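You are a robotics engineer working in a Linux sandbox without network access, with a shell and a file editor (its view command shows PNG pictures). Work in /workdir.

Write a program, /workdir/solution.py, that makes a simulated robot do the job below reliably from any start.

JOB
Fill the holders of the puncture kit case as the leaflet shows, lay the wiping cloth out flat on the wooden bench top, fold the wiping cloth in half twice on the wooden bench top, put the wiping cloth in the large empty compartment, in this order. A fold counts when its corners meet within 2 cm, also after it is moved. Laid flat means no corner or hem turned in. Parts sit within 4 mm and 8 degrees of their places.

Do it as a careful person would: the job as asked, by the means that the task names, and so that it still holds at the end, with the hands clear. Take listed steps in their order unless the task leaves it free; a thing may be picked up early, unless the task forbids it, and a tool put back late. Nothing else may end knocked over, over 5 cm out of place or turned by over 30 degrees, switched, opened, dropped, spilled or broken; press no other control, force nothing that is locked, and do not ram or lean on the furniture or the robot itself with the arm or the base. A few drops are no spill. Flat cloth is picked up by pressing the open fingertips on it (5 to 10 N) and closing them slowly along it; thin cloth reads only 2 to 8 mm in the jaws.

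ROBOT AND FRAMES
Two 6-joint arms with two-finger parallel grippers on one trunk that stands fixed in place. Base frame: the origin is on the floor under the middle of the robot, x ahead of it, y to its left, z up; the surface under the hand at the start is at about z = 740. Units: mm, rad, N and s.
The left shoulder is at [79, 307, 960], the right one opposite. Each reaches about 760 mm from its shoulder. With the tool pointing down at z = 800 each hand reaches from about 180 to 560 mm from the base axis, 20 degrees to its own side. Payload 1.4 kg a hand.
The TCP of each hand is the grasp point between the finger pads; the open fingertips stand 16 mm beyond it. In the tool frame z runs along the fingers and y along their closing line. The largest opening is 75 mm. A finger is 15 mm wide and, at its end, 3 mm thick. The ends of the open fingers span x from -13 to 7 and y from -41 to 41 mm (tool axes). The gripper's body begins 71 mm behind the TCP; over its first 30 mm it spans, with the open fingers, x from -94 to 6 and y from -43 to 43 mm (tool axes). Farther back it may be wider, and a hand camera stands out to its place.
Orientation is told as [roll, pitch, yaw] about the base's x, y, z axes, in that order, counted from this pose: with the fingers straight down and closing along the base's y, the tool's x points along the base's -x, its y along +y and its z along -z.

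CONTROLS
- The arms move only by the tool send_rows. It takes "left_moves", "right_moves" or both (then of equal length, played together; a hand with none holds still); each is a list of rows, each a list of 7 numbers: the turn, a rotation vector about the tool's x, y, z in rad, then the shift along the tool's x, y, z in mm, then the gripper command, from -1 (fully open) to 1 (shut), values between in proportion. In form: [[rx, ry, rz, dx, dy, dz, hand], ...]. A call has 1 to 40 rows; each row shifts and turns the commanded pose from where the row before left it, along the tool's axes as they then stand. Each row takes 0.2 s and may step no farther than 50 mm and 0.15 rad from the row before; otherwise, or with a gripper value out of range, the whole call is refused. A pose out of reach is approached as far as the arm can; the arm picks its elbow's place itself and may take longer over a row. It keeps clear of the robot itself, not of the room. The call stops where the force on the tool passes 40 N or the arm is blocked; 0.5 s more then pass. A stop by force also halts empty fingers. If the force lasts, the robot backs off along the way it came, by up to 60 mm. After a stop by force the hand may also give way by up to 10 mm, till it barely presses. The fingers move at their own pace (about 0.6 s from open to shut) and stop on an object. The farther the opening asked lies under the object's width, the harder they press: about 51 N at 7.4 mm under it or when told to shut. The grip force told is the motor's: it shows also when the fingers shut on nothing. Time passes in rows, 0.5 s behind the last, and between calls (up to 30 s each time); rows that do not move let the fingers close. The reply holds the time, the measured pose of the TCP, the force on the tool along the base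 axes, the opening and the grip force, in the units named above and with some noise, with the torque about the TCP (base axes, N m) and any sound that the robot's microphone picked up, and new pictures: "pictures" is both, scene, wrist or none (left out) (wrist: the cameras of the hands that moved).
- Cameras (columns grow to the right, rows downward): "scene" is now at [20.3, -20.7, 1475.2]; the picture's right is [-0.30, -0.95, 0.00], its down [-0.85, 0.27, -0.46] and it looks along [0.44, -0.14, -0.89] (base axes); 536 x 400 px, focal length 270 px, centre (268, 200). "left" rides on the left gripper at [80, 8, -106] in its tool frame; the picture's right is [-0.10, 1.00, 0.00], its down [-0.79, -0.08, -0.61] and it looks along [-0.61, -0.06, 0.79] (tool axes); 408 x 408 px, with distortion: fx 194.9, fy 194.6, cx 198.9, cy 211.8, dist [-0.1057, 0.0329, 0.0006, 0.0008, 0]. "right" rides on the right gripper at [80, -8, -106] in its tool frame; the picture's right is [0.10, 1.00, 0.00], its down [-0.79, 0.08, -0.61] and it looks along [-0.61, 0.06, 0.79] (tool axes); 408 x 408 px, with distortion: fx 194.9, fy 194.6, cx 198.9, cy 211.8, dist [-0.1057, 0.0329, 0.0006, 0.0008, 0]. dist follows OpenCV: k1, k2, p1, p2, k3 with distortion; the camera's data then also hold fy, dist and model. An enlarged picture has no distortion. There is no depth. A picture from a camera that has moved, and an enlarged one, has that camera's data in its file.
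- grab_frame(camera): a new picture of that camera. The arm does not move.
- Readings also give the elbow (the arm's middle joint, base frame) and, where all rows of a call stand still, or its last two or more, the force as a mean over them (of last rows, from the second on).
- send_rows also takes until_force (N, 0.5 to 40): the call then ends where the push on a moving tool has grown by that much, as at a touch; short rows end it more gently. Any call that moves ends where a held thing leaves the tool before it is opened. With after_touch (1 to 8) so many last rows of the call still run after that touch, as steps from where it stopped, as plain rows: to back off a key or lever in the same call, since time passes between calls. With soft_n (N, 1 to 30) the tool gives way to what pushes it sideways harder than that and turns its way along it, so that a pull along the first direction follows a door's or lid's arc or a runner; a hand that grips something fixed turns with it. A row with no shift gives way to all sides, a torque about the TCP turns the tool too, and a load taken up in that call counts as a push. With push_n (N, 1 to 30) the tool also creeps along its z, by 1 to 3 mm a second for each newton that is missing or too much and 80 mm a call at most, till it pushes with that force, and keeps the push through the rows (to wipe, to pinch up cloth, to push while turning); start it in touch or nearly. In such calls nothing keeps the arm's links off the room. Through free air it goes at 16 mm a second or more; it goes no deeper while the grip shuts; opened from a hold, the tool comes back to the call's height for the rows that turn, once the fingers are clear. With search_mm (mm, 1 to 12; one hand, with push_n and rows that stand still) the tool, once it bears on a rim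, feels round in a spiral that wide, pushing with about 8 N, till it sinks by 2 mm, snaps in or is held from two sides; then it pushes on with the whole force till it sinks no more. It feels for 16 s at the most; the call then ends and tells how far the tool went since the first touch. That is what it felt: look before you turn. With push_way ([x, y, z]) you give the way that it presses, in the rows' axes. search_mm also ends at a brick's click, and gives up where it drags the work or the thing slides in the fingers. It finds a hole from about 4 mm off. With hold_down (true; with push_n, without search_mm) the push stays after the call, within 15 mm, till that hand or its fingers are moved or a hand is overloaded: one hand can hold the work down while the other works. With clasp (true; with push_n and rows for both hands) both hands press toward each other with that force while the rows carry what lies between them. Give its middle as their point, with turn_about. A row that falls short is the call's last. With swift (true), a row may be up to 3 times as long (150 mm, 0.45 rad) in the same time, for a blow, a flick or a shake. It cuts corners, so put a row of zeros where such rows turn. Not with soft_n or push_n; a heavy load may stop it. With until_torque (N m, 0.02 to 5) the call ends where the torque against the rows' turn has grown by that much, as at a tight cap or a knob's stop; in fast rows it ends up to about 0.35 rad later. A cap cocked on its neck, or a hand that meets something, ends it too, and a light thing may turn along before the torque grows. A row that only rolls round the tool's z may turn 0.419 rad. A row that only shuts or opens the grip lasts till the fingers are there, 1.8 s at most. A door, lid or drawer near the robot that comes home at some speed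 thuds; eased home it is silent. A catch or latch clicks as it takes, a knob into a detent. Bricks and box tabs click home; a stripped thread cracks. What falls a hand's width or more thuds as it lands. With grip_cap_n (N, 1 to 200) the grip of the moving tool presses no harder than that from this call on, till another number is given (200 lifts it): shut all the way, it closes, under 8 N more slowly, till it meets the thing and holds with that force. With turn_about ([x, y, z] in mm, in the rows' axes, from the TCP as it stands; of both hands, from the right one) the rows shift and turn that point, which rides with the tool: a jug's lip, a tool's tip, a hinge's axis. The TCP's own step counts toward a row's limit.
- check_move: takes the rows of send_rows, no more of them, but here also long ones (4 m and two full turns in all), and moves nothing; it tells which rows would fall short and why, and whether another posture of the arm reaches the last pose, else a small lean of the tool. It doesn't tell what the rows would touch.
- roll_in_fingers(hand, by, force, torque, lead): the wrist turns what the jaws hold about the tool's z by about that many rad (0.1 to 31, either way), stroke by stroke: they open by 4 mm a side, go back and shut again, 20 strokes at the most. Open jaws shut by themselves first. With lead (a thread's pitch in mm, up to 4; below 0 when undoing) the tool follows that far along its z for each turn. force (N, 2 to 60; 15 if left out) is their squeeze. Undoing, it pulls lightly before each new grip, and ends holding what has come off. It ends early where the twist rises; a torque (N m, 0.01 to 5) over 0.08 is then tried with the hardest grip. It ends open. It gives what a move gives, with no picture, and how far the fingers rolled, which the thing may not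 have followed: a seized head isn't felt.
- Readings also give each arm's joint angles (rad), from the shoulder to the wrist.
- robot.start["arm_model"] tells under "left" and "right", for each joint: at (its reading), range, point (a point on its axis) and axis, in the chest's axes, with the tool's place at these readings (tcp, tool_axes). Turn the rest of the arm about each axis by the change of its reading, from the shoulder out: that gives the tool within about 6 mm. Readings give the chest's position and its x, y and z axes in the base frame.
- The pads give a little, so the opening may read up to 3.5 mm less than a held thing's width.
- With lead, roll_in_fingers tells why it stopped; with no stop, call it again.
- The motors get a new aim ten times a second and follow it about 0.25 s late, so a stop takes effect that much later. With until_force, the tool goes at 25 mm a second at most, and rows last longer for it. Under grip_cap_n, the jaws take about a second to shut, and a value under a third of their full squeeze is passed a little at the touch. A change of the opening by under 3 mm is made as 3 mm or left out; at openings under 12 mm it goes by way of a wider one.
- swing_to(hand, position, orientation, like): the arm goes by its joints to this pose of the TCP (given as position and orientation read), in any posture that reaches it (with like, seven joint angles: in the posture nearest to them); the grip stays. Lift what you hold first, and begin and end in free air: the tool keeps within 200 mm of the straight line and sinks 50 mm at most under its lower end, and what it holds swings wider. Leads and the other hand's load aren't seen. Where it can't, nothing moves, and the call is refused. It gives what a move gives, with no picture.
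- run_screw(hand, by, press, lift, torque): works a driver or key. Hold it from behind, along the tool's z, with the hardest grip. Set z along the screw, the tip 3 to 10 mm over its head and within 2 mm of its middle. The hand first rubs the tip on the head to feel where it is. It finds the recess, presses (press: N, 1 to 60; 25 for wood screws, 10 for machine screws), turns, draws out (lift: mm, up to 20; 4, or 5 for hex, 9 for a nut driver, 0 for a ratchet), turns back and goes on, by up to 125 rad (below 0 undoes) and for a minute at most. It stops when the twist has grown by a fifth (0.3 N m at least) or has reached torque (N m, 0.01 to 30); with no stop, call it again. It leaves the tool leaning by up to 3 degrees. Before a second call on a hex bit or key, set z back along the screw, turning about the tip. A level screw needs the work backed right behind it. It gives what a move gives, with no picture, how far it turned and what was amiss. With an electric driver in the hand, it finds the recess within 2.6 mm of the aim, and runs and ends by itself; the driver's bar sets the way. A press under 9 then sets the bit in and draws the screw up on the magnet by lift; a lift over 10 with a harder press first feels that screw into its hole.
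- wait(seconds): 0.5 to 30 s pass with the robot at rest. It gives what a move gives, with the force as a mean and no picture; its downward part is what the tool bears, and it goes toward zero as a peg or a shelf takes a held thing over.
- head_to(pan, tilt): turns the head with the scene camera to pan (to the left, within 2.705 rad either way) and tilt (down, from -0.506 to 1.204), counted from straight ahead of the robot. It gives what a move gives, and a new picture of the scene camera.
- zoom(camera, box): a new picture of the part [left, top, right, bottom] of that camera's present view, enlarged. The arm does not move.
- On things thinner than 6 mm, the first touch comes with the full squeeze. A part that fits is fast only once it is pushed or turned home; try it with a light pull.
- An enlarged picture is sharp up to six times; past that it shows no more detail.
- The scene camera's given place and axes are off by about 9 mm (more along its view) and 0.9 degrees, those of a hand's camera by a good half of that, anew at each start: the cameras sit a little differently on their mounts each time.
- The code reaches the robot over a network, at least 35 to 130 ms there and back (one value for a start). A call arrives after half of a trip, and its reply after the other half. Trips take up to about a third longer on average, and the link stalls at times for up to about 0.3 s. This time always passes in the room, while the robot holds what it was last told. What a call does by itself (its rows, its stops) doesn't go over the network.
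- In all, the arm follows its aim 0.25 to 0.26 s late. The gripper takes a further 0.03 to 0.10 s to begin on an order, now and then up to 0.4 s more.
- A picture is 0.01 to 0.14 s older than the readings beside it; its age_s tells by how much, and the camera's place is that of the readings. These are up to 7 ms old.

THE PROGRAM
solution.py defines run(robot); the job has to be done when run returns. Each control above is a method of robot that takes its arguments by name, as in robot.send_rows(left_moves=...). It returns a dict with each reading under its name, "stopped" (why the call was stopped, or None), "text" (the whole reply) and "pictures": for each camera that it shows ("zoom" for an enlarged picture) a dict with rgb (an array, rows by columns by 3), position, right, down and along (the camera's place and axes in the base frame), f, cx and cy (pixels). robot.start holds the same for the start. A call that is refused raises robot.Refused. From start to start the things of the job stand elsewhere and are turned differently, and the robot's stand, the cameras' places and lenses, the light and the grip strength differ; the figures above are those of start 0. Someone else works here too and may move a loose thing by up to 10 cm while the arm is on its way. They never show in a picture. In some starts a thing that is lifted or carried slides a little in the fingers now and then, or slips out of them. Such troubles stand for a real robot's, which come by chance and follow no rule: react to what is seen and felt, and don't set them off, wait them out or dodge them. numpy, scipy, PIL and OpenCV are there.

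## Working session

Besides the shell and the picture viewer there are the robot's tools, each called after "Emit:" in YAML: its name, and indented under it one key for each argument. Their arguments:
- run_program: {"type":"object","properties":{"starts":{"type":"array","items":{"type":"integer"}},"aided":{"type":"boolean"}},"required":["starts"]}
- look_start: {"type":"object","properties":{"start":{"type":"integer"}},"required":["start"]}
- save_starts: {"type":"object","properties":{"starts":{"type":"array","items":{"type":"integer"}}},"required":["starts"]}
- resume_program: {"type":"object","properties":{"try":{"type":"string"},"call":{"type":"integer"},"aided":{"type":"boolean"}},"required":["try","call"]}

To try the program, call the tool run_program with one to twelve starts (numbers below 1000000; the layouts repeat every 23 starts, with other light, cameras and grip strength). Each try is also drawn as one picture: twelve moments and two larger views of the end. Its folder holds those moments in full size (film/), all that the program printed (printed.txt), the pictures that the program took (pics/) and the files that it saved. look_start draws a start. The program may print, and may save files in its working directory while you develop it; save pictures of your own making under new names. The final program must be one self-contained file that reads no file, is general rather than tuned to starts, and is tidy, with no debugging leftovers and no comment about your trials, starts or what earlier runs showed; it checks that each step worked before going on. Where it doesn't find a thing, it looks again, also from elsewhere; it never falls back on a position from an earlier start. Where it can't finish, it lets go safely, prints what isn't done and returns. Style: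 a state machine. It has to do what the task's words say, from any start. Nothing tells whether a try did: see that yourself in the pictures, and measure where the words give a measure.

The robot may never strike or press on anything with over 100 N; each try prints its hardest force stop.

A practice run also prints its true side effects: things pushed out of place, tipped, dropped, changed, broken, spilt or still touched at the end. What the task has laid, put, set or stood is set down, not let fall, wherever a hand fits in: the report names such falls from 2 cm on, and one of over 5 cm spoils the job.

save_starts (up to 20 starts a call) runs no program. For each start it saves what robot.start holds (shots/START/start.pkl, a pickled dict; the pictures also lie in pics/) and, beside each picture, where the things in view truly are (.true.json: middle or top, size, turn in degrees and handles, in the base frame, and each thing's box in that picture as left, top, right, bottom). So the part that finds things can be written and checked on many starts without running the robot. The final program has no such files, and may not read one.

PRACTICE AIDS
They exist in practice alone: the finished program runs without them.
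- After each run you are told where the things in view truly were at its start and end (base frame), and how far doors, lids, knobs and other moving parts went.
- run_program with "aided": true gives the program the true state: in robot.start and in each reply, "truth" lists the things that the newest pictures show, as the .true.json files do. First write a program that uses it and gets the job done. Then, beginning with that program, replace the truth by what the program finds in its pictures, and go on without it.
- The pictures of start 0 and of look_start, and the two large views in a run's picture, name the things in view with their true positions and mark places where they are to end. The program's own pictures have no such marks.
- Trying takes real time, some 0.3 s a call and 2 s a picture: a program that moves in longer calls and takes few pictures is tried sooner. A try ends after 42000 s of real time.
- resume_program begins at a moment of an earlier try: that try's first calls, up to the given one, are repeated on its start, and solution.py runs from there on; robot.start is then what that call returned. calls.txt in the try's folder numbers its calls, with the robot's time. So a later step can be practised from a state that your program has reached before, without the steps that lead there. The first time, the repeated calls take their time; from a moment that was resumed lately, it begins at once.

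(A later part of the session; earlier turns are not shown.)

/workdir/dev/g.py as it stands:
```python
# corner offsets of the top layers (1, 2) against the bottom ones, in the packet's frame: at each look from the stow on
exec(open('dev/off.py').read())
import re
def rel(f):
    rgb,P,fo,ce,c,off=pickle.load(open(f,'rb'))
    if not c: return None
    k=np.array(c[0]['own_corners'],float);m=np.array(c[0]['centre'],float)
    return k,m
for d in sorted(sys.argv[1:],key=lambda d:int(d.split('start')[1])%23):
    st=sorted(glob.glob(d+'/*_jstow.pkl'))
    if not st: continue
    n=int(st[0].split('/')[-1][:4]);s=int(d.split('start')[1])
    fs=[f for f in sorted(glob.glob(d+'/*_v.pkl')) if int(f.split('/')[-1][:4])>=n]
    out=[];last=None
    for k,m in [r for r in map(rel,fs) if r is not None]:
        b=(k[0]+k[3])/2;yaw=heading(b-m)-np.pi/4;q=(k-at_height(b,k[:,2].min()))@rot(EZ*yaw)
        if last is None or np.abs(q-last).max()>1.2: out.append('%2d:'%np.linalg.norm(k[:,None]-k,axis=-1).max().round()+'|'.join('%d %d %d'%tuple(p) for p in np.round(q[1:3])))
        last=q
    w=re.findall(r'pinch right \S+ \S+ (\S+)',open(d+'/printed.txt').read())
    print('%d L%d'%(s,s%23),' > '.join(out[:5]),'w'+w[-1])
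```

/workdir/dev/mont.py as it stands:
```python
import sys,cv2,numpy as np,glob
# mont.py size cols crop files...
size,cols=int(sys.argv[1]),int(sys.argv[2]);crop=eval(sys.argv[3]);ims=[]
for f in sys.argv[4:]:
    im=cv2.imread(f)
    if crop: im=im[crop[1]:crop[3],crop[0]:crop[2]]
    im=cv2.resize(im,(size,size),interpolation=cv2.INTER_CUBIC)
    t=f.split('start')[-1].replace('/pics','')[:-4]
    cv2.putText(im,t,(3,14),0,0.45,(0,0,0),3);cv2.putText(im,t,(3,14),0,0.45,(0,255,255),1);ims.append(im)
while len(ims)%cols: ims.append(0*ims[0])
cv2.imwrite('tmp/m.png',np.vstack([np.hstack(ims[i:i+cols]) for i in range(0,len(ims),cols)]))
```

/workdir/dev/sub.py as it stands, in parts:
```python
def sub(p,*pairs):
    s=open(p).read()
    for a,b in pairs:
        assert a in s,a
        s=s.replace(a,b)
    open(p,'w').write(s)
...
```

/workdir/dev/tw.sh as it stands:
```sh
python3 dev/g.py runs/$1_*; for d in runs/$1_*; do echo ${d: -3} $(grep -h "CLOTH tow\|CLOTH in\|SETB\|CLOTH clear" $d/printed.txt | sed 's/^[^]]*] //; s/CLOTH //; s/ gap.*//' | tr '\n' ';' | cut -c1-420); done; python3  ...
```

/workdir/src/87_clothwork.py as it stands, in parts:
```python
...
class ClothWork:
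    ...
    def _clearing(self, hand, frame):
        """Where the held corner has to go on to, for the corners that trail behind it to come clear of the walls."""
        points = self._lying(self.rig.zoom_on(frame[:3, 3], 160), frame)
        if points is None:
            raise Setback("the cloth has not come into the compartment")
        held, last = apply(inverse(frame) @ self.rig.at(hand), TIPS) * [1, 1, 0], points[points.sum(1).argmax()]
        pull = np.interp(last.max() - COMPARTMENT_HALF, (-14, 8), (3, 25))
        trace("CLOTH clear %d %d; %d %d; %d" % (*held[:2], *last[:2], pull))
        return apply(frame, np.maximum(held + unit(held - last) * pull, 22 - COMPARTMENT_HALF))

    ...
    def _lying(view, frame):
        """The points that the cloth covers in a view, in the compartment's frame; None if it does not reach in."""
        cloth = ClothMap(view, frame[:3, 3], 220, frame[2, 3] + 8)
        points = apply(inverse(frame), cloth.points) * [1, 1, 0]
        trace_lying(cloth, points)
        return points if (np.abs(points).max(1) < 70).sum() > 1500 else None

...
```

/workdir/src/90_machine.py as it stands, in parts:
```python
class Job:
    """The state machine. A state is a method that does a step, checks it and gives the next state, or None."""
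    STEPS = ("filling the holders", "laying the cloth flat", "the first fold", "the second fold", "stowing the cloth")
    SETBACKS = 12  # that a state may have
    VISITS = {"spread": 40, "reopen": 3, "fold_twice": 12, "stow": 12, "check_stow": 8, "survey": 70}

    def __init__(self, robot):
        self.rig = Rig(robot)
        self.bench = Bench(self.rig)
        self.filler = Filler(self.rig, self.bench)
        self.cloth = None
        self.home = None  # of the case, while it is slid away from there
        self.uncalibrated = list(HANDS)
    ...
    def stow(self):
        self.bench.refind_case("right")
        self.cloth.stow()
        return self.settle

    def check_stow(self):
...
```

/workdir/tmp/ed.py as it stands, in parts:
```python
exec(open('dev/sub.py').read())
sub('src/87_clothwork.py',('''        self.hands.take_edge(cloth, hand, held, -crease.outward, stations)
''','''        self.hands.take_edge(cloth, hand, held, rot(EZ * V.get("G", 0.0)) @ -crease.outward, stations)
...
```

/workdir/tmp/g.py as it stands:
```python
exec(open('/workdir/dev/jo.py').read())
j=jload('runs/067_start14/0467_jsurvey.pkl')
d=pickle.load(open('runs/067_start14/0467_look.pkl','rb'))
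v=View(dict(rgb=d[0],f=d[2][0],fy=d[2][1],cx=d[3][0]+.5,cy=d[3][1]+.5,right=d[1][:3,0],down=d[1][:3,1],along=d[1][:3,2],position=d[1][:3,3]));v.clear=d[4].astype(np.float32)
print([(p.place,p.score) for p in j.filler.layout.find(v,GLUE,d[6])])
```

```bash
cd /workdir && bash dev/tw.sh 127
```

```text
165 L4 11:3 0 6|8 -2 8 > 10:3 0 8|6 -3 8 > 10:1 -1 10|2 -4 9 w2.7
166 L5 14:2 1 9|5 2 12 > 12:2 1 9|3 -1 11 > 11:0 -1 10|1 -2 11 w4.7
171 L10 10:2 2 5|8 1 6 >  8:2 2 5|6 -2 6 >  7:-1 -2 4|4 -4 4 w4.0
158 L20  8:2 -1 4|4 2 6 >  9:1 1 4|3 4 6 >  8:2 0 4|3 2 6 >  7:0 1 5|3 2 6 w3.2
158 tow 7 tip 46 85 45 turn 15 top 57;SETBACK test slip;in 207 75 133;in 83 3 -4;clear -43 -50; 63 73; 3;tow 13 tip -42 -54 12 turn 1 top 31;
165 tow 6 tip 66 112 49 turn 49 top 47;SETBACK test slip;in 219 70 157;in 89 16 -7;clear -40 -48; 81 61; 3;tow 13 tip -41 -49 9 turn -5 top 27;
166 tow 5 tip 70 136 33 turn 56 top 17;SETBACK test slip;in 220 63 162;in 75 1 0;clear -48 -49; 65 70; 3;tow 13 tip -49 -50 14 turn 0 top 31;
171 tow 5 tip 72 132 35 turn 38 top 17;SETBACK test slip;in 255 82 179;in 93 -6 24;clear -48 -51; 44 87; 8;tow 13 tip -52 -56 11 turn 11 top 27;
```

```bash
cd /workdir && grep -h CRASH runs/127_*/printed.txt | cut -c1-120 | sort | uniq -c; python3 - <<'E'
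exec(open('dev/sub.py').read())
sub('src/90_machine.py',("        return self.settle\n","        return self.check_stow\n"),('"spread": 40','"spread": 60'))
sub('src/87_clothwork.py',("frame[2, 3] + 8)","frame[2, 3] + 14)"),("(-14, 8), (3, 25)","(-16, 4), (3, 25)"))
E
grep -n "settle" src/*.py; python3 dev/release.py && python3 dev/lint.py; python3 - <<'E'
import ast,re
s=open('/workdir/solution.py').read();t=ast.parse(s)
for c in [n for n in t.body if isinstance(n,ast.ClassDef)]:
    have={n.name for n in ast.walk(c) if isinstance(n,ast.FunctionDef)}|{n.attr for n in ast.walk(c) if isinstance(n,ast.Attribute) and isinstance(n.ctx,ast.Store)}|{n.id for b in c.body if isinstance(b,ast.Assign) for n in ast.walk(b) if isinstance(n,ast.Name)}
    use={n.attr for n in ast.walk(c) if isinstance(n,ast.Attribute) and isinstance(n.value,ast.Name) and n.value.id=='self'}
    if use-have: print(c.name,use-have)
E
sed -n '/    # Stowing/,$p' solution.py | head -90
```

```text
      4 CRASH AttributeError("'Job' object has no attribute 'settle'") [('run', 3056), ('run', 2763), ('stow', 2876)]
src/60_calib.py:88:    def unsettle_case(self):
src/83_filler.py:361:        rig.calibration.unsettle_case()
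2849 lines
unused ['_', '__init__']
pinch unused set() missing {'PRESS'}
long 0 trailing []
    # Stowing

    @staticmethod
    def _compartment(case):
        """The middle of the compartment's floor, with its x axis pointing away from the robot."""
        return pose(rot(EZ * heading(case[:3, 0] * np.sign(case[0, 0]))), apply(case, [COMPARTMENT_X, 0, CASE_FLOOR]))

    def stow(self):
        """Draw the folded cloth by its closed corner over the case's wall and into the compartment."""
        cloth, hand, frame = self.look(), "right", self._compartment(self.rig.calibration.case())
        crease = cloth.side_facing(self.crease)
        facing = unit(crease.outward - crease.along)
        held = cloth.box[(cloth.box @ facing).argmax()] - facing * 25
        off_wall = np.abs(apply(inverse(frame), np.linspace(held, held + facing * 38, 5))).max(1) - COMPARTMENT_HALF - 2
        if np.abs(off_wall).min() < 14:
            raise Setback("the case's wall leaves no room to take the cloth's corner")
        held[2] += CASE_FLOOR * (off_wall[0] < 0)
        stations = self._towing(hand, held, facing, frame)
        self.hands.take_edge(cloth, hand, held, -facing, stations)
        in_hand = crease.outward @ self.rig.at(hand)[:3, :3]
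        try:
            self.hands.carry(stations, 80)
            self.hands.carry([({hand: self._clearing(hand, frame) + EZ * 8}, stations[-1][1])], 50)
        finally:
            self.crease = self.rig.at(hand)[:3, :3] @ in_hand
        self.hands.let_go(0 * EX, 30)

    @staticmethod
    def _towing(hand, start, facing, frame):
        """Stations on a curve over the wall. The hand turns with the trailing cloth, and at last onto the diagonal."""
        end, diagonal = apply(frame, [-48, -53, 0]), heading(frame[:3, 0]) - 0.75 * np.pi
        run = min(np.linalg.norm(end - start) / 2, 200)
        gate, bend = (end - level(diagonal + 0.17) * run * share for share in (1, 1.3))
        path = [(1 - t) ** 2 * start + 2 * t * (1 - t) * bend + t ** 2 * gate for t in np.linspace(0, 1, 61)]
        path += list(np.linspace(gate, end, 61)[1:])
        tail, stations = start - facing * 95, []
        for step, point in enumerate(path):
            tail = point - unit(point - tail) * 95
            yaw = np.interp(step, (70, 110), (heading(point - tail), diagonal - 0.05))
            height = min(np.interp(step, (0, 40, 60, 100, 120), (12, 25, 50, 45, 12)), 12 + run / 2)
            stations.append(({hand: point + EZ * height}, wrap(yaw - heading(facing))))
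        return stations[10::10]

    def _clearing(self, hand, frame):
        """Where the held corner has to go on to, for the corners that trail behind it to come clear of the walls."""
        points = self._lying(self.rig.zoom_on(frame[:3, 3], 160), frame)
        if points is None:
            raise Setback("the cloth has not come into the compartment")
        held, last = apply(inverse(frame) @ self.rig.at(hand), TIPS) * [1, 1, 0], points[points.sum(1).argmax()]
        pull = np.interp(last.max() - COMPARTMENT_HALF, (-16, 4), (3, 25))
        return apply(frame, np.maximum(held + unit(held - last) * pull, 22 - COMPARTMENT_HALF))

    @staticmethod
    def _lying(view, frame):
        """The points that the cloth covers in a view, in the compartment's frame; None if it does not reach in."""
        cloth = ClothMap(view, frame[:3, 3], 220, frame[2, 3] + 14)
        points = apply(inverse(frame), cloth.points) * [1, 1, 0]
        return points if (np.abs(points).max(1) < 70).sum() > 1500 else None

    def overhang(self, view, case):
        """How far the cloth still trails over the walls, or None if it is not in the compartment at all.

        Its leading corners may lean on the walls ahead of it.
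        """
        points = self._lying(view, self._compartment(case))
        return None if points is None else max(points.max(), -points.min() - 25) - COMPARTMENT_HALF


class Job:
    """The state machine. A state is a method that does a step, checks it and gives the next state, or None."""
    STEPS = ("filling the holders", "laying the cloth flat", "the first fold", "the second fold", "stowing the cloth")
    SETBACKS = 12  # that a state may have
    VISITS = {"spread": 60, "reopen": 3, "fold_twice": 12, "stow": 12, "check_stow": 8, "survey": 70}

    def __init__(self, robot):
        self.rig = Rig(robot)
        self.bench = Bench(self.rig)
        self.filler = Filler(self.rig, self.bench)
        self.cloth = None
        self.home = None  # of the case, while it is slid away from there
        self.uncalibrated = list(HANDS)
        self.done = 0  # of the steps
        self.visits, self.setbacks = Counter(), Counter()

    def run(self):
        state = self.find_case
        while state is not None and self._within_patience(state.__name__):
            self.visits[state.__name__] += 1
            try:
                state = state()
```

```bash
cd /workdir && cp solution.py tmp/solution_128.py && rm -rf tmp/src_128 && cp -r src tmp/src_128
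```

```text
(no output)
```

Emit:
run_program:
  starts: [173,174,175,176,177,178,179,180,181,182,183,184]

```text
start 173: the program ran to its end; ended at 900 s after 593 calls; force stops 0; side effects: none; picture: runs/128_start173/film.png
truly, at the start (base frame, mm): puncture kit case middle [449.0, -153.0, 751.0], turned -73.0 degrees; tyre lever middle [380.0, 193.0, 755.0], turned -90.0 degrees; tyre lever middle [380.0, 103.0, 755.0], turned -90.0 degrees; gas cartridge middle [380.0, 147.0, 760.0], turned -90.0 degrees; gas cartridge middle [380.0, 57.0, 760.0], turned -90.0 degrees; patch tin middle [250.0, 64.0, 760.0], turned -90.0 degrees; spoke key middle [250.0, 134.0, 757.0], turned -90.0 degrees; glue bottle middle [257.0, 246.0, 753.0], turned 180.0 degrees; wiping cloth middle [610.0, 206.0, 755.0], its own corners [[632.0, 230.0, 741.0], [674.0, 159.0, 741.0], [527.0, 148.0, 743.0], [554.0, 328.0, 741.0]], 30% lying open; large empty compartment top [541.0, -125.0, 744.0], turned -73.0 degrees; torch middle [439.0, 694.0, 970.0], turned 1.0 degrees; puncture parts board middle [320.0, 125.0, 746.0], turned -90.0 degrees
truly, at the end (base frame, mm): puncture kit case middle [448.0, -157.0, 751.0], turned -73.0 degrees; tyre lever middle [365.0, -109.0, 750.0], turned -73.0 degrees; tyre lever middle [377.0, -155.0, 750.0], turned -73.0 degrees; gas cartridge middle [390.0, -199.0, 755.0], turned -74.0 degrees; gas cartridge middle [404.0, -241.0, 755.0], turned -73.0 degrees; patch tin middle [278.0, -144.0, 755.0], turned -126.0 degrees; spoke key middle [298.0, -211.0, 758.0], turned -155.0 degrees; glue bottle middle [316.0, -267.0, 770.0], turned -150.0 degrees; wiping cloth middle [553.0, -138.0, 748.0], its own corners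 [[586.0, -51.0, 748.0], [590.0, -65.0, 756.0], [594.0, -59.0, 760.0], [599.0, -58.0, 745.0]], 26% lying open; wooden bench top top [590.0, -300.0, 740.0], turned -90.0 degrees; large empty compartment top [540.0, -130.0, 744.0], turned -73.0 degrees; puncture parts board middle [320.0, 125.0, 746.0], turned -90.0 degrees
The kit is packed.

start 174: the program ran to its end; ended at 797 s after 513 calls; force stops 0; side effects: none; picture: runs/128_start174/film.png
truly, at the start (base frame, mm): puncture kit case middle [459.0, -105.0, 751.0], turned -79.0 degrees; tyre lever middle [478.0, 270.0, 755.0], turned 139.0 degrees; tyre lever middle [447.0, 151.0, 755.0], turned -80.0 degrees; gas cartridge middle [439.0, 194.0, 760.0], turned -80.0 degrees; gas cartridge middle [454.0, 105.0, 760.0], turned -80.0 degrees; patch tin middle [352.0, 98.0, 760.0], turned -52.0 degrees; spoke key middle [321.0, 170.0, 757.0], turned -160.0 degrees; glue bottle middle [317.0, 236.0, 775.0], turned -124.0 degrees; wiping cloth middle [710.0, 244.0, 755.0], its own corners [[736.0, 271.0, 747.0], [775.0, 217.0, 741.0], [625.0, 151.0, 741.0], [617.0, 343.0, 741.0]], 32% lying open; wooden bench top top [640.0, -250.0, 740.0], turned -90.0 degrees; large empty compartment top [553.0, -87.0, 744.0], turned -79.0 degrees; puncture parts board middle [384.0, 162.0, 746.0], turned -80.0 degrees
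truly, at the end (base frame, mm): puncture kit case middle [451.0, -111.0, 751.0], turned -79.0 degrees; tyre lever middle [383.0, -101.0, 750.0], turned -79.0 degrees; tyre lever middle [374.0, -54.0, 750.0], turned -79.0 degrees; gas cartridge middle [392.0, -146.0, 755.0], turned -80.0 degrees; gas cartridge middle [400.0, -191.0, 755.0], turned -80.0 degrees; patch tin middle [285.0, -81.0, 755.0], turned -78.0 degrees; spoke key middle [297.0, -148.0, 752.0], turned 87.0 degrees; glue bottle middle [309.0, -206.0, 770.0], turned -149.0 degrees; wiping cloth middle [553.0, -97.0, 748.0], its own corners [[601.0, -18.0, 747.0], [601.0, -19.0, 754.0], [604.0, -19.0, 756.0], [601.0, -21.0, 745.0]], 26% lying open; wooden bench top top [640.0, -250.0, 740.0], turned -90.0 degrees; large empty compartment top [545.0, -93.0, 744.0], turned -79.0 degrees; puncture parts board middle [384.0, 162.0, 746.0], turned -80.0 degrees
The kit is packed.

start 175: the program ran to its end; ended at 1020 s after 704 calls; force stops 0; side effects: none; picture: runs/128_start175/film.png
truly, at the start (base frame, mm): puncture kit case middle [474.0, -106.0, 751.0], turned -79.0 degrees; tyre lever middle [464.0, 243.0, 755.0], turned -94.0 degrees; tyre lever middle [458.0, 154.0, 755.0], turned -94.0 degrees; gas cartridge middle [427.0, 200.0, 760.0], turned 79.0 degrees; gas cartridge middle [455.0, 108.0, 760.0], turned -94.0 degrees; patch tin middle [362.0, 126.0, 760.0], turned 83.0 degrees; spoke key middle [330.0, 193.0, 757.0], turned -94.0 degrees; glue bottle middle [318.0, 270.0, 775.0], turned 12.0 degrees; wiping cloth middle [653.0, 198.0, 759.0], its own corners [[687.0, 237.0, 744.0], [715.0, 177.0, 741.0], [569.0, 144.0, 741.0], [565.0, 292.0, 741.0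]], 27% lying open; wooden bench top top [640.0, -250.0, 740.0], turned -90.0 degrees; large empty compartment top [568.0, -87.0, 744.0], turned -79.0 degrees; torch middle [489.0, 744.0, 970.0], turned 1.0 degrees; puncture parts board middle [399.0, 179.0, 746.0], turned -94.0 degrees
truly, at the end (base frame, mm): puncture kit case middle [461.0, -106.0, 751.0], turned -77.0 degrees; tyre lever middle [381.0, -53.0, 750.0], turned -77.0 degrees; tyre lever middle [391.0, -99.0, 750.0], turned -77.0 degrees; gas cartridge middle [411.0, -187.0, 755.0], turned -76.0 degrees; gas cartridge middle [401.0, -143.0, 755.0], turned -77.0 degrees; patch tin middle [293.0, -81.0, 755.0], turned 58.0 degrees; spoke key middle [309.0, -150.0, 752.0], turned -24.0 degrees; glue bottle middle [322.0, -207.0, 770.0], turned -10.0 degrees; wiping cloth middle [551.0, -82.0, 749.0], its own corners [[587.0, -3.0, 747.0], [583.0, -4.0, 759.0], [589.0, 0.0, 765.0], [586.0, -3.0, 745.0]], 27% lying open; wooden bench top top [640.0, -250.0, 740.0], turned -90.0 degrees; large empty compartment top [555.0, -85.0, 744.0], turned -77.0 degrees; puncture parts board middle [399.0, 179.0, 746.0], turned -94.0 degrees
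Setback in place: the gas cartridge does not sit in its holder
Setback in pick: a move was stopped: stopped in row 1 (left hand): the held thing left the tool; the commanded pose is now the measured one
Setback in pick: the spoke key is not where it was seen
The kit is packed.

start 176: the program ran to its end; ended at 922 s after 588 calls; force stops 0; side effects: none; picture: runs/128_start176/film.png
truly, at the start (base frame, mm): puncture kit case middle [509.0, -108.0, 751.0], turned -105.0 degrees; tyre lever middle [374.0, 264.0, 755.0], turned 142.0 degrees; tyre lever middle [443.0, 142.0, 755.0], turned -92.0 degrees; gas cartridge middle [387.0, 181.0, 760.0], turned -98.0 degrees; gas cartridge middle [442.0, 96.0, 760.0], turned -92.0 degrees; patch tin middle [312.0, 108.0, 760.0], turned -92.0 degrees; spoke key middle [303.0, 165.0, 757.0], turned 83.0 degrees; glue bottle middle [297.0, 261.0, 775.0], turned 48.0 degrees; wiping cloth middle [696.0, 203.0, 757.0], its own corners [[736.0, 236.0, 745.0], [761.0, 156.0, 741.0], [597.0, 145.0, 743.0], [656.0, 317.0, 742.0]], 29% lying open; wooden bench top top [640.0, -250.0, 740.0], turned -90.0 degrees; large empty compartment top [602.0, -132.0, 744.0], turned -105.0 degrees; puncture parts board middle [384.0, 166.0, 746.0], turned -92.0 degrees
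truly, at the end (base frame, mm): puncture kit case middle [502.0, -114.0, 751.0], turned -104.0 degrees; tyre lever middle [442.0, -76.0, 750.0], turned -104.0 degrees; tyre lever middle [453.0, -32.0, 750.0], turned -104.0 degrees; gas cartridge middle [431.0, -120.0, 755.0], turned -103.0 degrees; gas cartridge middle [423.0, -165.0, 755.0], turned 78.0 degrees; patch tin middle [363.0, -17.0, 755.0], turned -95.0 degrees; spoke key middle [346.0, -85.0, 752.0], turned 109.0 degrees; glue bottle middle [332.0, -142.0, 770.0], turned 133.0 degrees; wiping cloth middle [597.0, -140.0, 748.0], its own corners [[671.0, -89.0, 747.0], [669.0, -91.0, 756.0], [676.0, -92.0, 760.0], [670.0, -91.0, 745.0]], 27% lying open; wooden bench top top [640.0, -250.0, 740.0], turned -90.0 degrees; large empty compartment top [595.0, -137.0, 744.0], turned -104.0 degrees; puncture parts board middle [384.0, 166.0, 746.0], turned -92.0 degrees
Setback in pick: the spoke key is not where it was seen
The kit is packed.

start 177: the program ran to its end; ended at 754 s after 520 calls; force stops 0; side effects: none; picture: runs/128_start177/film.png
truly, at the start (base frame, mm): puncture kit case middle [447.0, -62.0, 751.0], turned -83.0 degrees; tyre lever middle [402.0, 330.0, 751.0], turned -84.0 degrees; tyre lever middle [404.0, 203.0, 755.0], turned -87.0 degrees; gas cartridge middle [363.0, 248.0, 760.0], turned -102.0 degrees; gas cartridge middle [406.0, 157.0, 760.0], turned -87.0 degrees; patch tin middle [306.0, 146.0, 760.0], turned -5.0 degrees; spoke key middle [272.0, 228.0, 757.0], turned -87.0 degrees; glue bottle middle [270.0, 287.0, 775.0], turned -87.0 degrees; wiping cloth middle [612.0, 313.0, 753.0], its own corners [[631.0, 343.0, 743.0], [674.0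, 288.0, 741.0], [513.0, 229.0, 741.0], [529.0, 423.0, 741.0]], 34% lying open; wooden bench top top [590.0, -200.0, 740.0], turned -90.0 degrees; large empty compartment top [542.0, -51.0, 744.0], turned -83.0 degrees; puncture parts board middle [343.0, 222.0, 746.0], turned -87.0 degrees
truly, at the end (base frame, mm): puncture kit case middle [451.0, -62.0, 751.0], turned -85.0 degrees; tyre lever middle [381.0, -45.0, 750.0], turned -85.0 degrees; tyre lever middle [380.0, 1.0, 750.0], turned -84.0 degrees; gas cartridge middle [393.0, -136.0, 755.0], turned -85.0 degrees; gas cartridge middle [388.0, -92.0, 755.0], turned -85.0 degrees; patch tin middle [288.0, -17.0, 755.0], turned -24.0 degrees; spoke key middle [295.0, -86.0, 752.0], turned -130.0 degrees; glue bottle middle [300.0, -145.0, 770.0], turned 122.0 degrees; wiping cloth middle [556.0, -57.0, 748.0], its own corners [[603.0, 23.0, 747.0], [608.0, 21.0, 753.0], [609.0, 17.0, 753.0], [603.0, 20.0, 745.0]], 26% lying open; wooden bench top top [590.0, -200.0, 740.0], turned -90.0 degrees; large empty compartment top [546.0, -53.0, 744.0], turned -85.0 degrees; puncture parts board middle [343.0, 222.0, 746.0], turned -87.0 degrees
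The kit is packed.

start 178: the program ran to its end; ended at 771 s after 533 calls; force stops 0; side effects: none; picture: runs/128_start178/film.png
truly, at the start (base frame, mm): puncture kit case middle [409.0, -114.0, 751.0], turned -92.0 degrees; tyre lever middle [371.0, 211.0, 755.0], turned -60.0 degrees; tyre lever middle [351.0, 94.0, 755.0], turned -91.0 degrees; gas cartridge middle [352.0, 138.0, 760.0], turned -91.0 degrees; gas cartridge middle [350.0, 48.0, 760.0], turned -91.0 degrees; patch tin middle [220.0, 57.0, 760.0], turned -91.0 degrees; spoke key middle [221.0, 127.0, 757.0], turned -91.0 degrees; glue bottle middle [232.0, 195.0, 775.0], turned 37.0 degrees; wiping cloth middle [613.0, 208.0, 762.0], its own corners [[634.0, 223.0, 741.0], [677.0, 130.0, 741.0], [525.0, 161.0, 745.0], [582.0, 321.0, 742.0]], 27% lying open; wooden bench top top [540.0, -300.0, 740.0], turned -90.0 degrees; large empty compartment top [505.0, -118.0, 744.0], turned -92.0 degrees; puncture parts board middle [291.0, 117.0, 746.0], turned -91.0 degrees
truly, at the end (base frame, mm): puncture kit case middle [408.0, -119.0, 751.0], turned -92.0 degrees; tyre lever middle [344.0, -93.0, 750.0], turned -91.0 degrees; tyre lever middle [346.0, -47.0, 750.0], turned -92.0 degrees; gas cartridge middle [343.0, -139.0, 755.0], turned -92.0 degrees; gas cartridge middle [342.0, -185.0, 755.0], turned -92.0 degrees; patch tin middle [252.0, -53.0, 755.0], turned -110.0 degrees; spoke key middle [250.0, -124.0, 752.0], turned -109.0 degrees; glue bottle middle [249.0, -183.0, 770.0], turned 47.0 degrees; wiping cloth middle [492.0, -123.0, 749.0], its own corners [[533.0, -43.0, 749.0], [541.0, -46.0, 748.0], [545.0, -48.0, 751.0], [542.0, -49.0, 745.0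]], 26% lying open; wooden bench top top [540.0, -300.0, 740.0], turned -90.0 degrees; large empty compartment top [504.0, -122.0, 744.0], turned -92.0 degrees; torch middle [389.0, 694.0, 970.0], turned 1.0 degrees; puncture parts board middle [291.0, 117.0, 746.0], turned -91.0 degrees
The kit is packed.

start 179: the program ran to its end; ended at 1068 s after 717 calls; force stops 0; side effects: none; picture: runs/128_start179/film.png
truly, at the start (base frame, mm): puncture kit case middle [446.0, -235.0, 751.0], turned 96.0 degrees; tyre lever middle [417.0, 121.0, 751.0], turned -80.0 degrees; tyre lever middle [401.0, -4.0, 755.0], turned -90.0 degrees; gas cartridge middle [401.0, 40.0, 760.0], turned -90.0 degrees; gas cartridge middle [416.0, -50.0, 760.0], turned -89.0 degrees; patch tin middle [280.0, -66.0, 760.0], turned 153.0 degrees; spoke key middle [314.0, 18.0, 757.0], turned -87.0 degrees; glue bottle middle [291.0, 154.0, 753.0], turned 1.0 degrees; wiping cloth middle [609.0, 126.0, 755.0], its own corners [[681.0, 136.0, 741.0], [662.0, 65.0, 741.0], [499.0, 109.0, 743.0], [626.0, 236.0, 727.0]], 30% lying open; wooden bench top top [590.0, -400.0, 740.0], turned -90.0 degrees; large empty compartment top [350.0, -246.0, 744.0], turned 96.0 degrees; torch middle [439.0, 594.0, 970.0], turned 1.0 degrees; puncture parts board middle [341.0, 18.0, 746.0], turned -90.0 degrees
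truly, at the end (base frame, mm): puncture kit case middle [440.0, -248.0, 751.0], turned 97.0 degrees; tyre lever middle [509.0, -262.0, 750.0], turned 96.0 degrees; tyre lever middle [514.0, -307.0, 750.0], turned 97.0 degrees; gas cartridge middle [503.0, -217.0, 755.0], turned 96.0 degrees; gas cartridge middle [499.0, -170.0, 755.0], turned -85.0 degrees; patch tin middle [603.0, -291.0, 755.0], turned 104.0 degrees; spoke key middle [596.0, -220.0, 752.0], turned -111.0 degrees; glue bottle middle [590.0, -162.0, 770.0], turned -17.0 degrees; wiping cloth middle [351.0, -264.0, 748.0], its own corners [[404.0, -189.0, 747.0], [405.0, -190.0, 753.0], [406.0, -191.0, 754.0], [406.0, -191.0, 745.0]], 26% lying open; wooden bench top top [590.0, -400.0, 740.0], turned -90.0 degrees; large empty compartment top [345.0, -259.0, 744.0], turned 97.0 degrees; torch middle [439.0, 594.0, 970.0], turned 1.0 degrees
The kit is packed.

start 180: the program ran to its end; ended at 803 s after 572 calls; force stops 0; side effects: none; picture: runs/128_start180/film.png
truly, at the start (base frame, mm): puncture kit case middle [405.0, -140.0, 751.0], turned -102.0 degrees; tyre lever middle [398.0, 185.0, 755.0], turned -89.0 degrees; tyre lever middle [399.0, 95.0, 755.0], turned -89.0 degrees; gas cartridge middle [398.0, 139.0, 760.0], turned -89.0 degrees; gas cartridge middle [399.0, 49.0, 760.0], turned -89.0 degrees; patch tin middle [279.0, 52.0, 760.0], turned 15.0 degrees; spoke key middle [268.0, 125.0, 757.0], turned -89.0 degrees; glue bottle middle [298.0, 195.0, 775.0], turned -83.0 degrees; wiping cloth middle [598.0, 155.0, 759.0], its own corners [[633.0, 175.0, 741.0], [656.0, 104.0, 741.0], [521.0, 88.0, 744.0], [564.0, 282.0, 741.0]], 30% lying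 open; wooden bench top top [590.0, -300.0, 740.0], turned -90.0 degrees; large empty compartment top [499.0, -160.0, 744.0], turned -102.0 degrees; torch middle [439.0, 694.0, 970.0], turned 1.0 degrees; puncture parts board middle [339.0, 117.0, 746.0], turned -89.0 degrees
truly, at the end (base frame, mm): puncture kit case middle [408.0, -140.0, 751.0], turned -101.0 degrees; tyre lever middle [358.0, -58.0, 750.0], turned -101.0 degrees; tyre lever middle [346.0, -103.0, 750.0], turned -101.0 degrees; gas cartridge middle [329.0, -195.0, 755.0], turned 78.0 degrees; gas cartridge middle [337.0, -148.0, 755.0], turned -101.0 degrees; patch tin middle [264.0, -48.0, 755.0], turned -9.0 degrees; spoke key middle [250.0, -118.0, 752.0], turned -112.0 degrees; glue bottle middle [239.0, -175.0, 770.0], turned -52.0 degrees; wiping cloth middle [513.0, -165.0, 748.0], its own corners [[585.0, -107.0, 747.0], [573.0, -117.0, 754.0], [586.0, -110.0, 757.0], [584.0, -111.0, 745.0]], 26% lying open; wooden bench top top [590.0, -300.0, 740.0], turned -90.0 degrees; large empty compartment top [502.0, -159.0, 744.0], turned -101.0 degrees; puncture parts board middle [339.0, 117.0, 746.0], turned -89.0 degrees
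The kit is packed.

start 181: the program ran to its end; ended at 850 s after 542 calls; force stops 0; side effects: none; picture: runs/128_start181/film.png
truly, at the start (base frame, mm): puncture kit case middle [338.0, -192.0, 751.0], turned -77.0 degrees; tyre lever middle [321.0, 177.0, 754.0], turned 158.0 degrees; tyre lever middle [251.0, 43.0, 755.0], turned -3.0 degrees; gas cartridge middle [320.0, 98.0, 760.0], turned -88.0 degrees; gas cartridge middle [358.0, 24.0, 760.0], turned 68.0 degrees; patch tin middle [193.0, 10.0, 760.0], turned -88.0 degrees; spoke key middle [245.0, 138.0, 757.0], turned -81.0 degrees; glue bottle middle [196.0, 158.0, 775.0], turned 34.0 degrees; wiping cloth middle [505.0, 158.0, 756.0], its own corners [[556.0, 178.0, 741.0], [587.0, 119.0, 741.0], [395.0, 121.0, 742.0], [466.0, 283.0, 741.0]], 30% lying open; wooden bench top top [540.0, -350.0, 740.0], turned -90.0 degrees; large empty compartment top [431.0, -170.0, 744.0], turned -77.0 degrees; puncture parts board middle [260.0, 74.0, 746.0], turned -88.0 degrees
truly, at the end (base frame, mm): puncture kit case middle [339.0, -193.0, 751.0], turned -76.0 degrees; tyre lever middle [258.0, -141.0, 750.0], turned -76.0 degrees; tyre lever middle [270.0, -186.0, 750.0], turned -75.0 degrees; gas cartridge middle [282.0, -231.0, 755.0], turned -76.0 degrees; gas cartridge middle [293.0, -275.0, 755.0], turned -76.0 degrees; patch tin middle [172.0, -172.0, 755.0], turned -39.0 degrees; spoke key middle [189.0, -240.0, 752.0], turned -93.0 degrees; glue bottle middle [203.0, -297.0, 770.0], turned 30.0 degrees; wiping cloth middle [440.0, -174.0, 748.0], its own corners [[483.0, -92.0, 747.0], [483.0, -92.0, 749.0], [486.0, -94.0, 750.0], [482.0, -94.0, 745.0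]], 26% lying open; wooden bench top top [540.0, -350.0, 740.0], turned -90.0 degrees; large empty compartment top [432.0, -169.0, 744.0], turned -76.0 degrees; torch middle [389.0, 644.0, 970.0], turned 1.0 degrees
The kit is packed.

start 182: the program ran to its end; ended at 812 s after 567 calls; force stops 0; side effects: none; picture: runs/128_start182/film.png
truly, at the start (base frame, mm): puncture kit case middle [356.0, -215.0, 751.0], turned -87.0 degrees; tyre lever middle [309.0, 179.0, 754.0], turned 17.0 degrees; tyre lever middle [309.0, 54.0, 755.0], turned -95.0 degrees; gas cartridge middle [313.0, 97.0, 760.0], turned -95.0 degrees; gas cartridge middle [338.0, 3.0, 760.0], turned -101.0 degrees; patch tin middle [177.0, 26.0, 760.0], turned -95.0 degrees; spoke key middle [198.0, 103.0, 757.0], turned 41.0 degrees; glue bottle middle [225.0, 152.0, 775.0], turned -173.0 degrees; wiping cloth middle [576.0, 206.0, 759.0], its own corners [[622.0, 229.0, 741.0], [639.0, 157.0, 741.0], [488.0, 156.0, 744.0], [541.0, 276.0, 692.0]], 26% lying open; wooden bench top top [540.0, -350.0, 740.0], turned -90.0 degrees; large empty compartment top [452.0, -210.0, 744.0], turned -87.0 degrees; puncture parts board middle [251.0, 80.0, 746.0], turned -95.0 degrees
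truly, at the end (base frame, mm): puncture kit case middle [358.0, -218.0, 751.0], turned -86.0 degrees; tyre lever middle [290.0, -199.0, 750.0], turned -87.0 degrees; tyre lever middle [287.0, -153.0, 750.0], turned -86.0 degrees; gas cartridge middle [292.0, -246.0, 755.0], turned -87.0 degrees; gas cartridge middle [295.0, -291.0, 755.0], turned -86.0 degrees; patch tin middle [196.0, -168.0, 755.0], turned -65.0 degrees; spoke key middle [201.0, -238.0, 752.0], turned 75.0 degrees; glue bottle middle [204.0, -296.0, 770.0], turned 171.0 degrees; wiping cloth middle [467.0, -225.0, 748.0], its own corners [[532.0, -161.0, 747.0], [532.0, -162.0, 755.0], [535.0, -162.0, 758.0], [532.0, -163.0, 745.0]], 25% lying open; wooden bench top top [540.0, -350.0, 740.0], turned -90.0 degrees; large empty compartment top [454.0, -212.0, 744.0], turned -86.0 degrees; torch middle [389.0, 644.0, 970.0], turned 1.0 degrees; puncture parts board middle [251.0, 80.0, 746.0], turned -95.0 degrees
The kit is packed.

start 183: the program ran to its end; ended at 837 s after 550 calls; force stops 0; side effects: none; picture: runs/128_start183/film.png
truly, at the start (base frame, mm): puncture kit case middle [432.0, 53.0, 751.0], turned -95.0 degrees; tyre lever middle [376.0, 385.0, 755.0], turned -91.0 degrees; tyre lever middle [374.0, 295.0, 755.0], turned -91.0 degrees; gas cartridge middle [375.0, 338.0, 760.0], turned -91.0 degrees; gas cartridge middle [373.0, 248.0, 760.0], turned -91.0 degrees; patch tin middle [268.0, 251.0, 760.0], turned -46.0 degrees; spoke key middle [236.0, 325.0, 757.0], turned -61.0 degrees; glue bottle middle [286.0, 395.0, 775.0], turned -111.0 degrees; wiping cloth middle [595.0, 408.0, 756.0], its own corners [[633.0, 449.0, 741.0], [672.0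, 394.0, 741.0], [527.0, 317.0, 741.0], [534.0, 515.0, 741.0]], 30% lying open; wooden bench top top [590.0, -100.0, 740.0], turned -90.0 degrees; large empty compartment top [528.0, 44.0, 744.0], turned -95.0 degrees; puncture parts board middle [314.0, 318.0, 746.0], turned -91.0 degrees
truly, at the end (base frame, mm): puncture kit case middle [438.0, 49.0, 751.0], turned -97.0 degrees; tyre lever middle [382.0, 124.0, 750.0], turned -97.0 degrees; tyre lever middle [376.0, 79.0, 750.0], turned -97.0 degrees; gas cartridge middle [364.0, -13.0, 755.0], turned -97.0 degrees; gas cartridge middle [371.0, 33.0, 755.0], turned -97.0 degrees; patch tin middle [289.0, 128.0, 755.0], turned -77.0 degrees; spoke key middle [280.0, 58.0, 752.0], turned -96.0 degrees; glue bottle middle [274.0, 0.0, 770.0], turned 172.0 degrees; wiping cloth middle [543.0, 38.0, 748.0], its own corners [[601.0, 109.0, 747.0], [612.0, 96.0, 752.0], [615.0, 96.0, 754.0], [610.0, 98.0, 745.0]], 26% lying open; wooden bench top top [590.0, -100.0, 740.0], turned -90.0 degrees; large empty compartment top [534.0, 38.0, 744.0], turned -97.0 degrees; puncture parts board middle [314.0, 318.0, 746.0], turned -91.0 degrees
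Setback in pick: the tyre lever is not where it was seen
Setback in place: the spoke key does not sit in its holder
The kit is packed.

start 184: the program ran to its end; ended at 808 s after 547 calls; force stops 0; side effects: none; picture: runs/128_start184/film.png
truly, at the start (base frame, mm): puncture kit case middle [422.0, -237.0, 751.0], turned -80.0 degrees; tyre lever middle [430.0, 115.0, 754.0], turned -154.0 degrees; tyre lever middle [375.0, 1.0, 755.0], turned -99.0 degrees; gas cartridge middle [381.0, 44.0, 760.0], turned -99.0 degrees; gas cartridge middle [368.0, -45.0, 760.0], turned -99.0 degrees; patch tin middle [240.0, -18.0, 760.0], turned -99.0 degrees; spoke key middle [251.0, 51.0, 757.0], turned -99.0 degrees; glue bottle middle [305.0, 110.0, 775.0], turned -87.0 degrees; wiping cloth middle [620.0, 58.0, 755.0], its own corners [[685.0, 81.0, 741.0], [686.0, 8.0, 741.0], [523.0, 1.0, 743.0], [595.0, 186.0, 741.0]], 31% lying open; wooden bench top top [590.0, -400.0, 740.0], turned -90.0 degrees; large empty compartment top [516.0, -221.0, 744.0], turned -80.0 degrees; puncture parts board middle [319.0, 31.0, 746.0], turned -99.0 degrees
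truly, at the end (base frame, mm): puncture kit case middle [419.0, -250.0, 751.0], turned -79.0 degrees; tyre lever middle [351.0, -241.0, 750.0], turned -79.0 degrees; tyre lever middle [340.0, -196.0, 750.0], turned -78.0 degrees; gas cartridge middle [368.0, -330.0, 755.0], turned -78.0 degrees; gas cartridge middle [360.0, -286.0, 755.0], turned -79.0 degrees; patch tin middle [252.0, -221.0, 755.0], turned -103.0 degrees; spoke key middle [265.0, -290.0, 752.0], turned -137.0 degrees; glue bottle middle [277.0, -348.0, 770.0], turned -158.0 degrees; wiping cloth middle [527.0, -249.0, 748.0], its own corners [[583.0, -178.0, 747.0], [594.0, -184.0, 752.0], [596.0, -186.0, 752.0], [583.0, -180.0, 745.0]], 27% lying open; wooden bench top top [590.0, -400.0, 740.0], turned -90.0 degrees; large empty compartment top [513.0, -232.0, 744.0], turned -79.0 degrees; torch middle [439.0, 594.0, 970.0], turned 1.0 degrees
The kit is packed.
```

```bash
cd /workdir && ls runs | tail -14 && cat runs/128_start173/printed.txt | tail -40 && ls runs/128_start173/pics | wc -l && ls src && wc -l src/*
```

```text
127_start166
127_start171
128_start173
128_start174
128_start175
128_start176
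128_start177
128_start178
128_start179
128_start180
128_start181
128_start182
128_start183
128_start184
The kit is packed.
362
00_head.py
10_arm.py
20_view.py
30_case.py
35_board.py
40_parts.py
50_cloth.py
55_layout.py
60_calib.py
70_rig.py
80_job.py
82_planner.py
83_filler.py
85_clothhands.py
87_clothwork.py
90_machine.py
   105 src/00_head.py
   140 src/10_arm.py
   214 src/20_view.py
   142 src/30_case.py
    42 src/35_board.py
   237 src/40_parts.py
   200 src/50_cloth.py
    82 src/55_layout.py
   132 src/60_calib.py
   260 src/70_rig.py
   131 src/80_job.py
   127 src/82_planner.py
   391 src/83_filler.py
   223 src/85_clothhands.py
   312 src/87_clothwork.py
   164 src/90_machine.py
  2902 total
```

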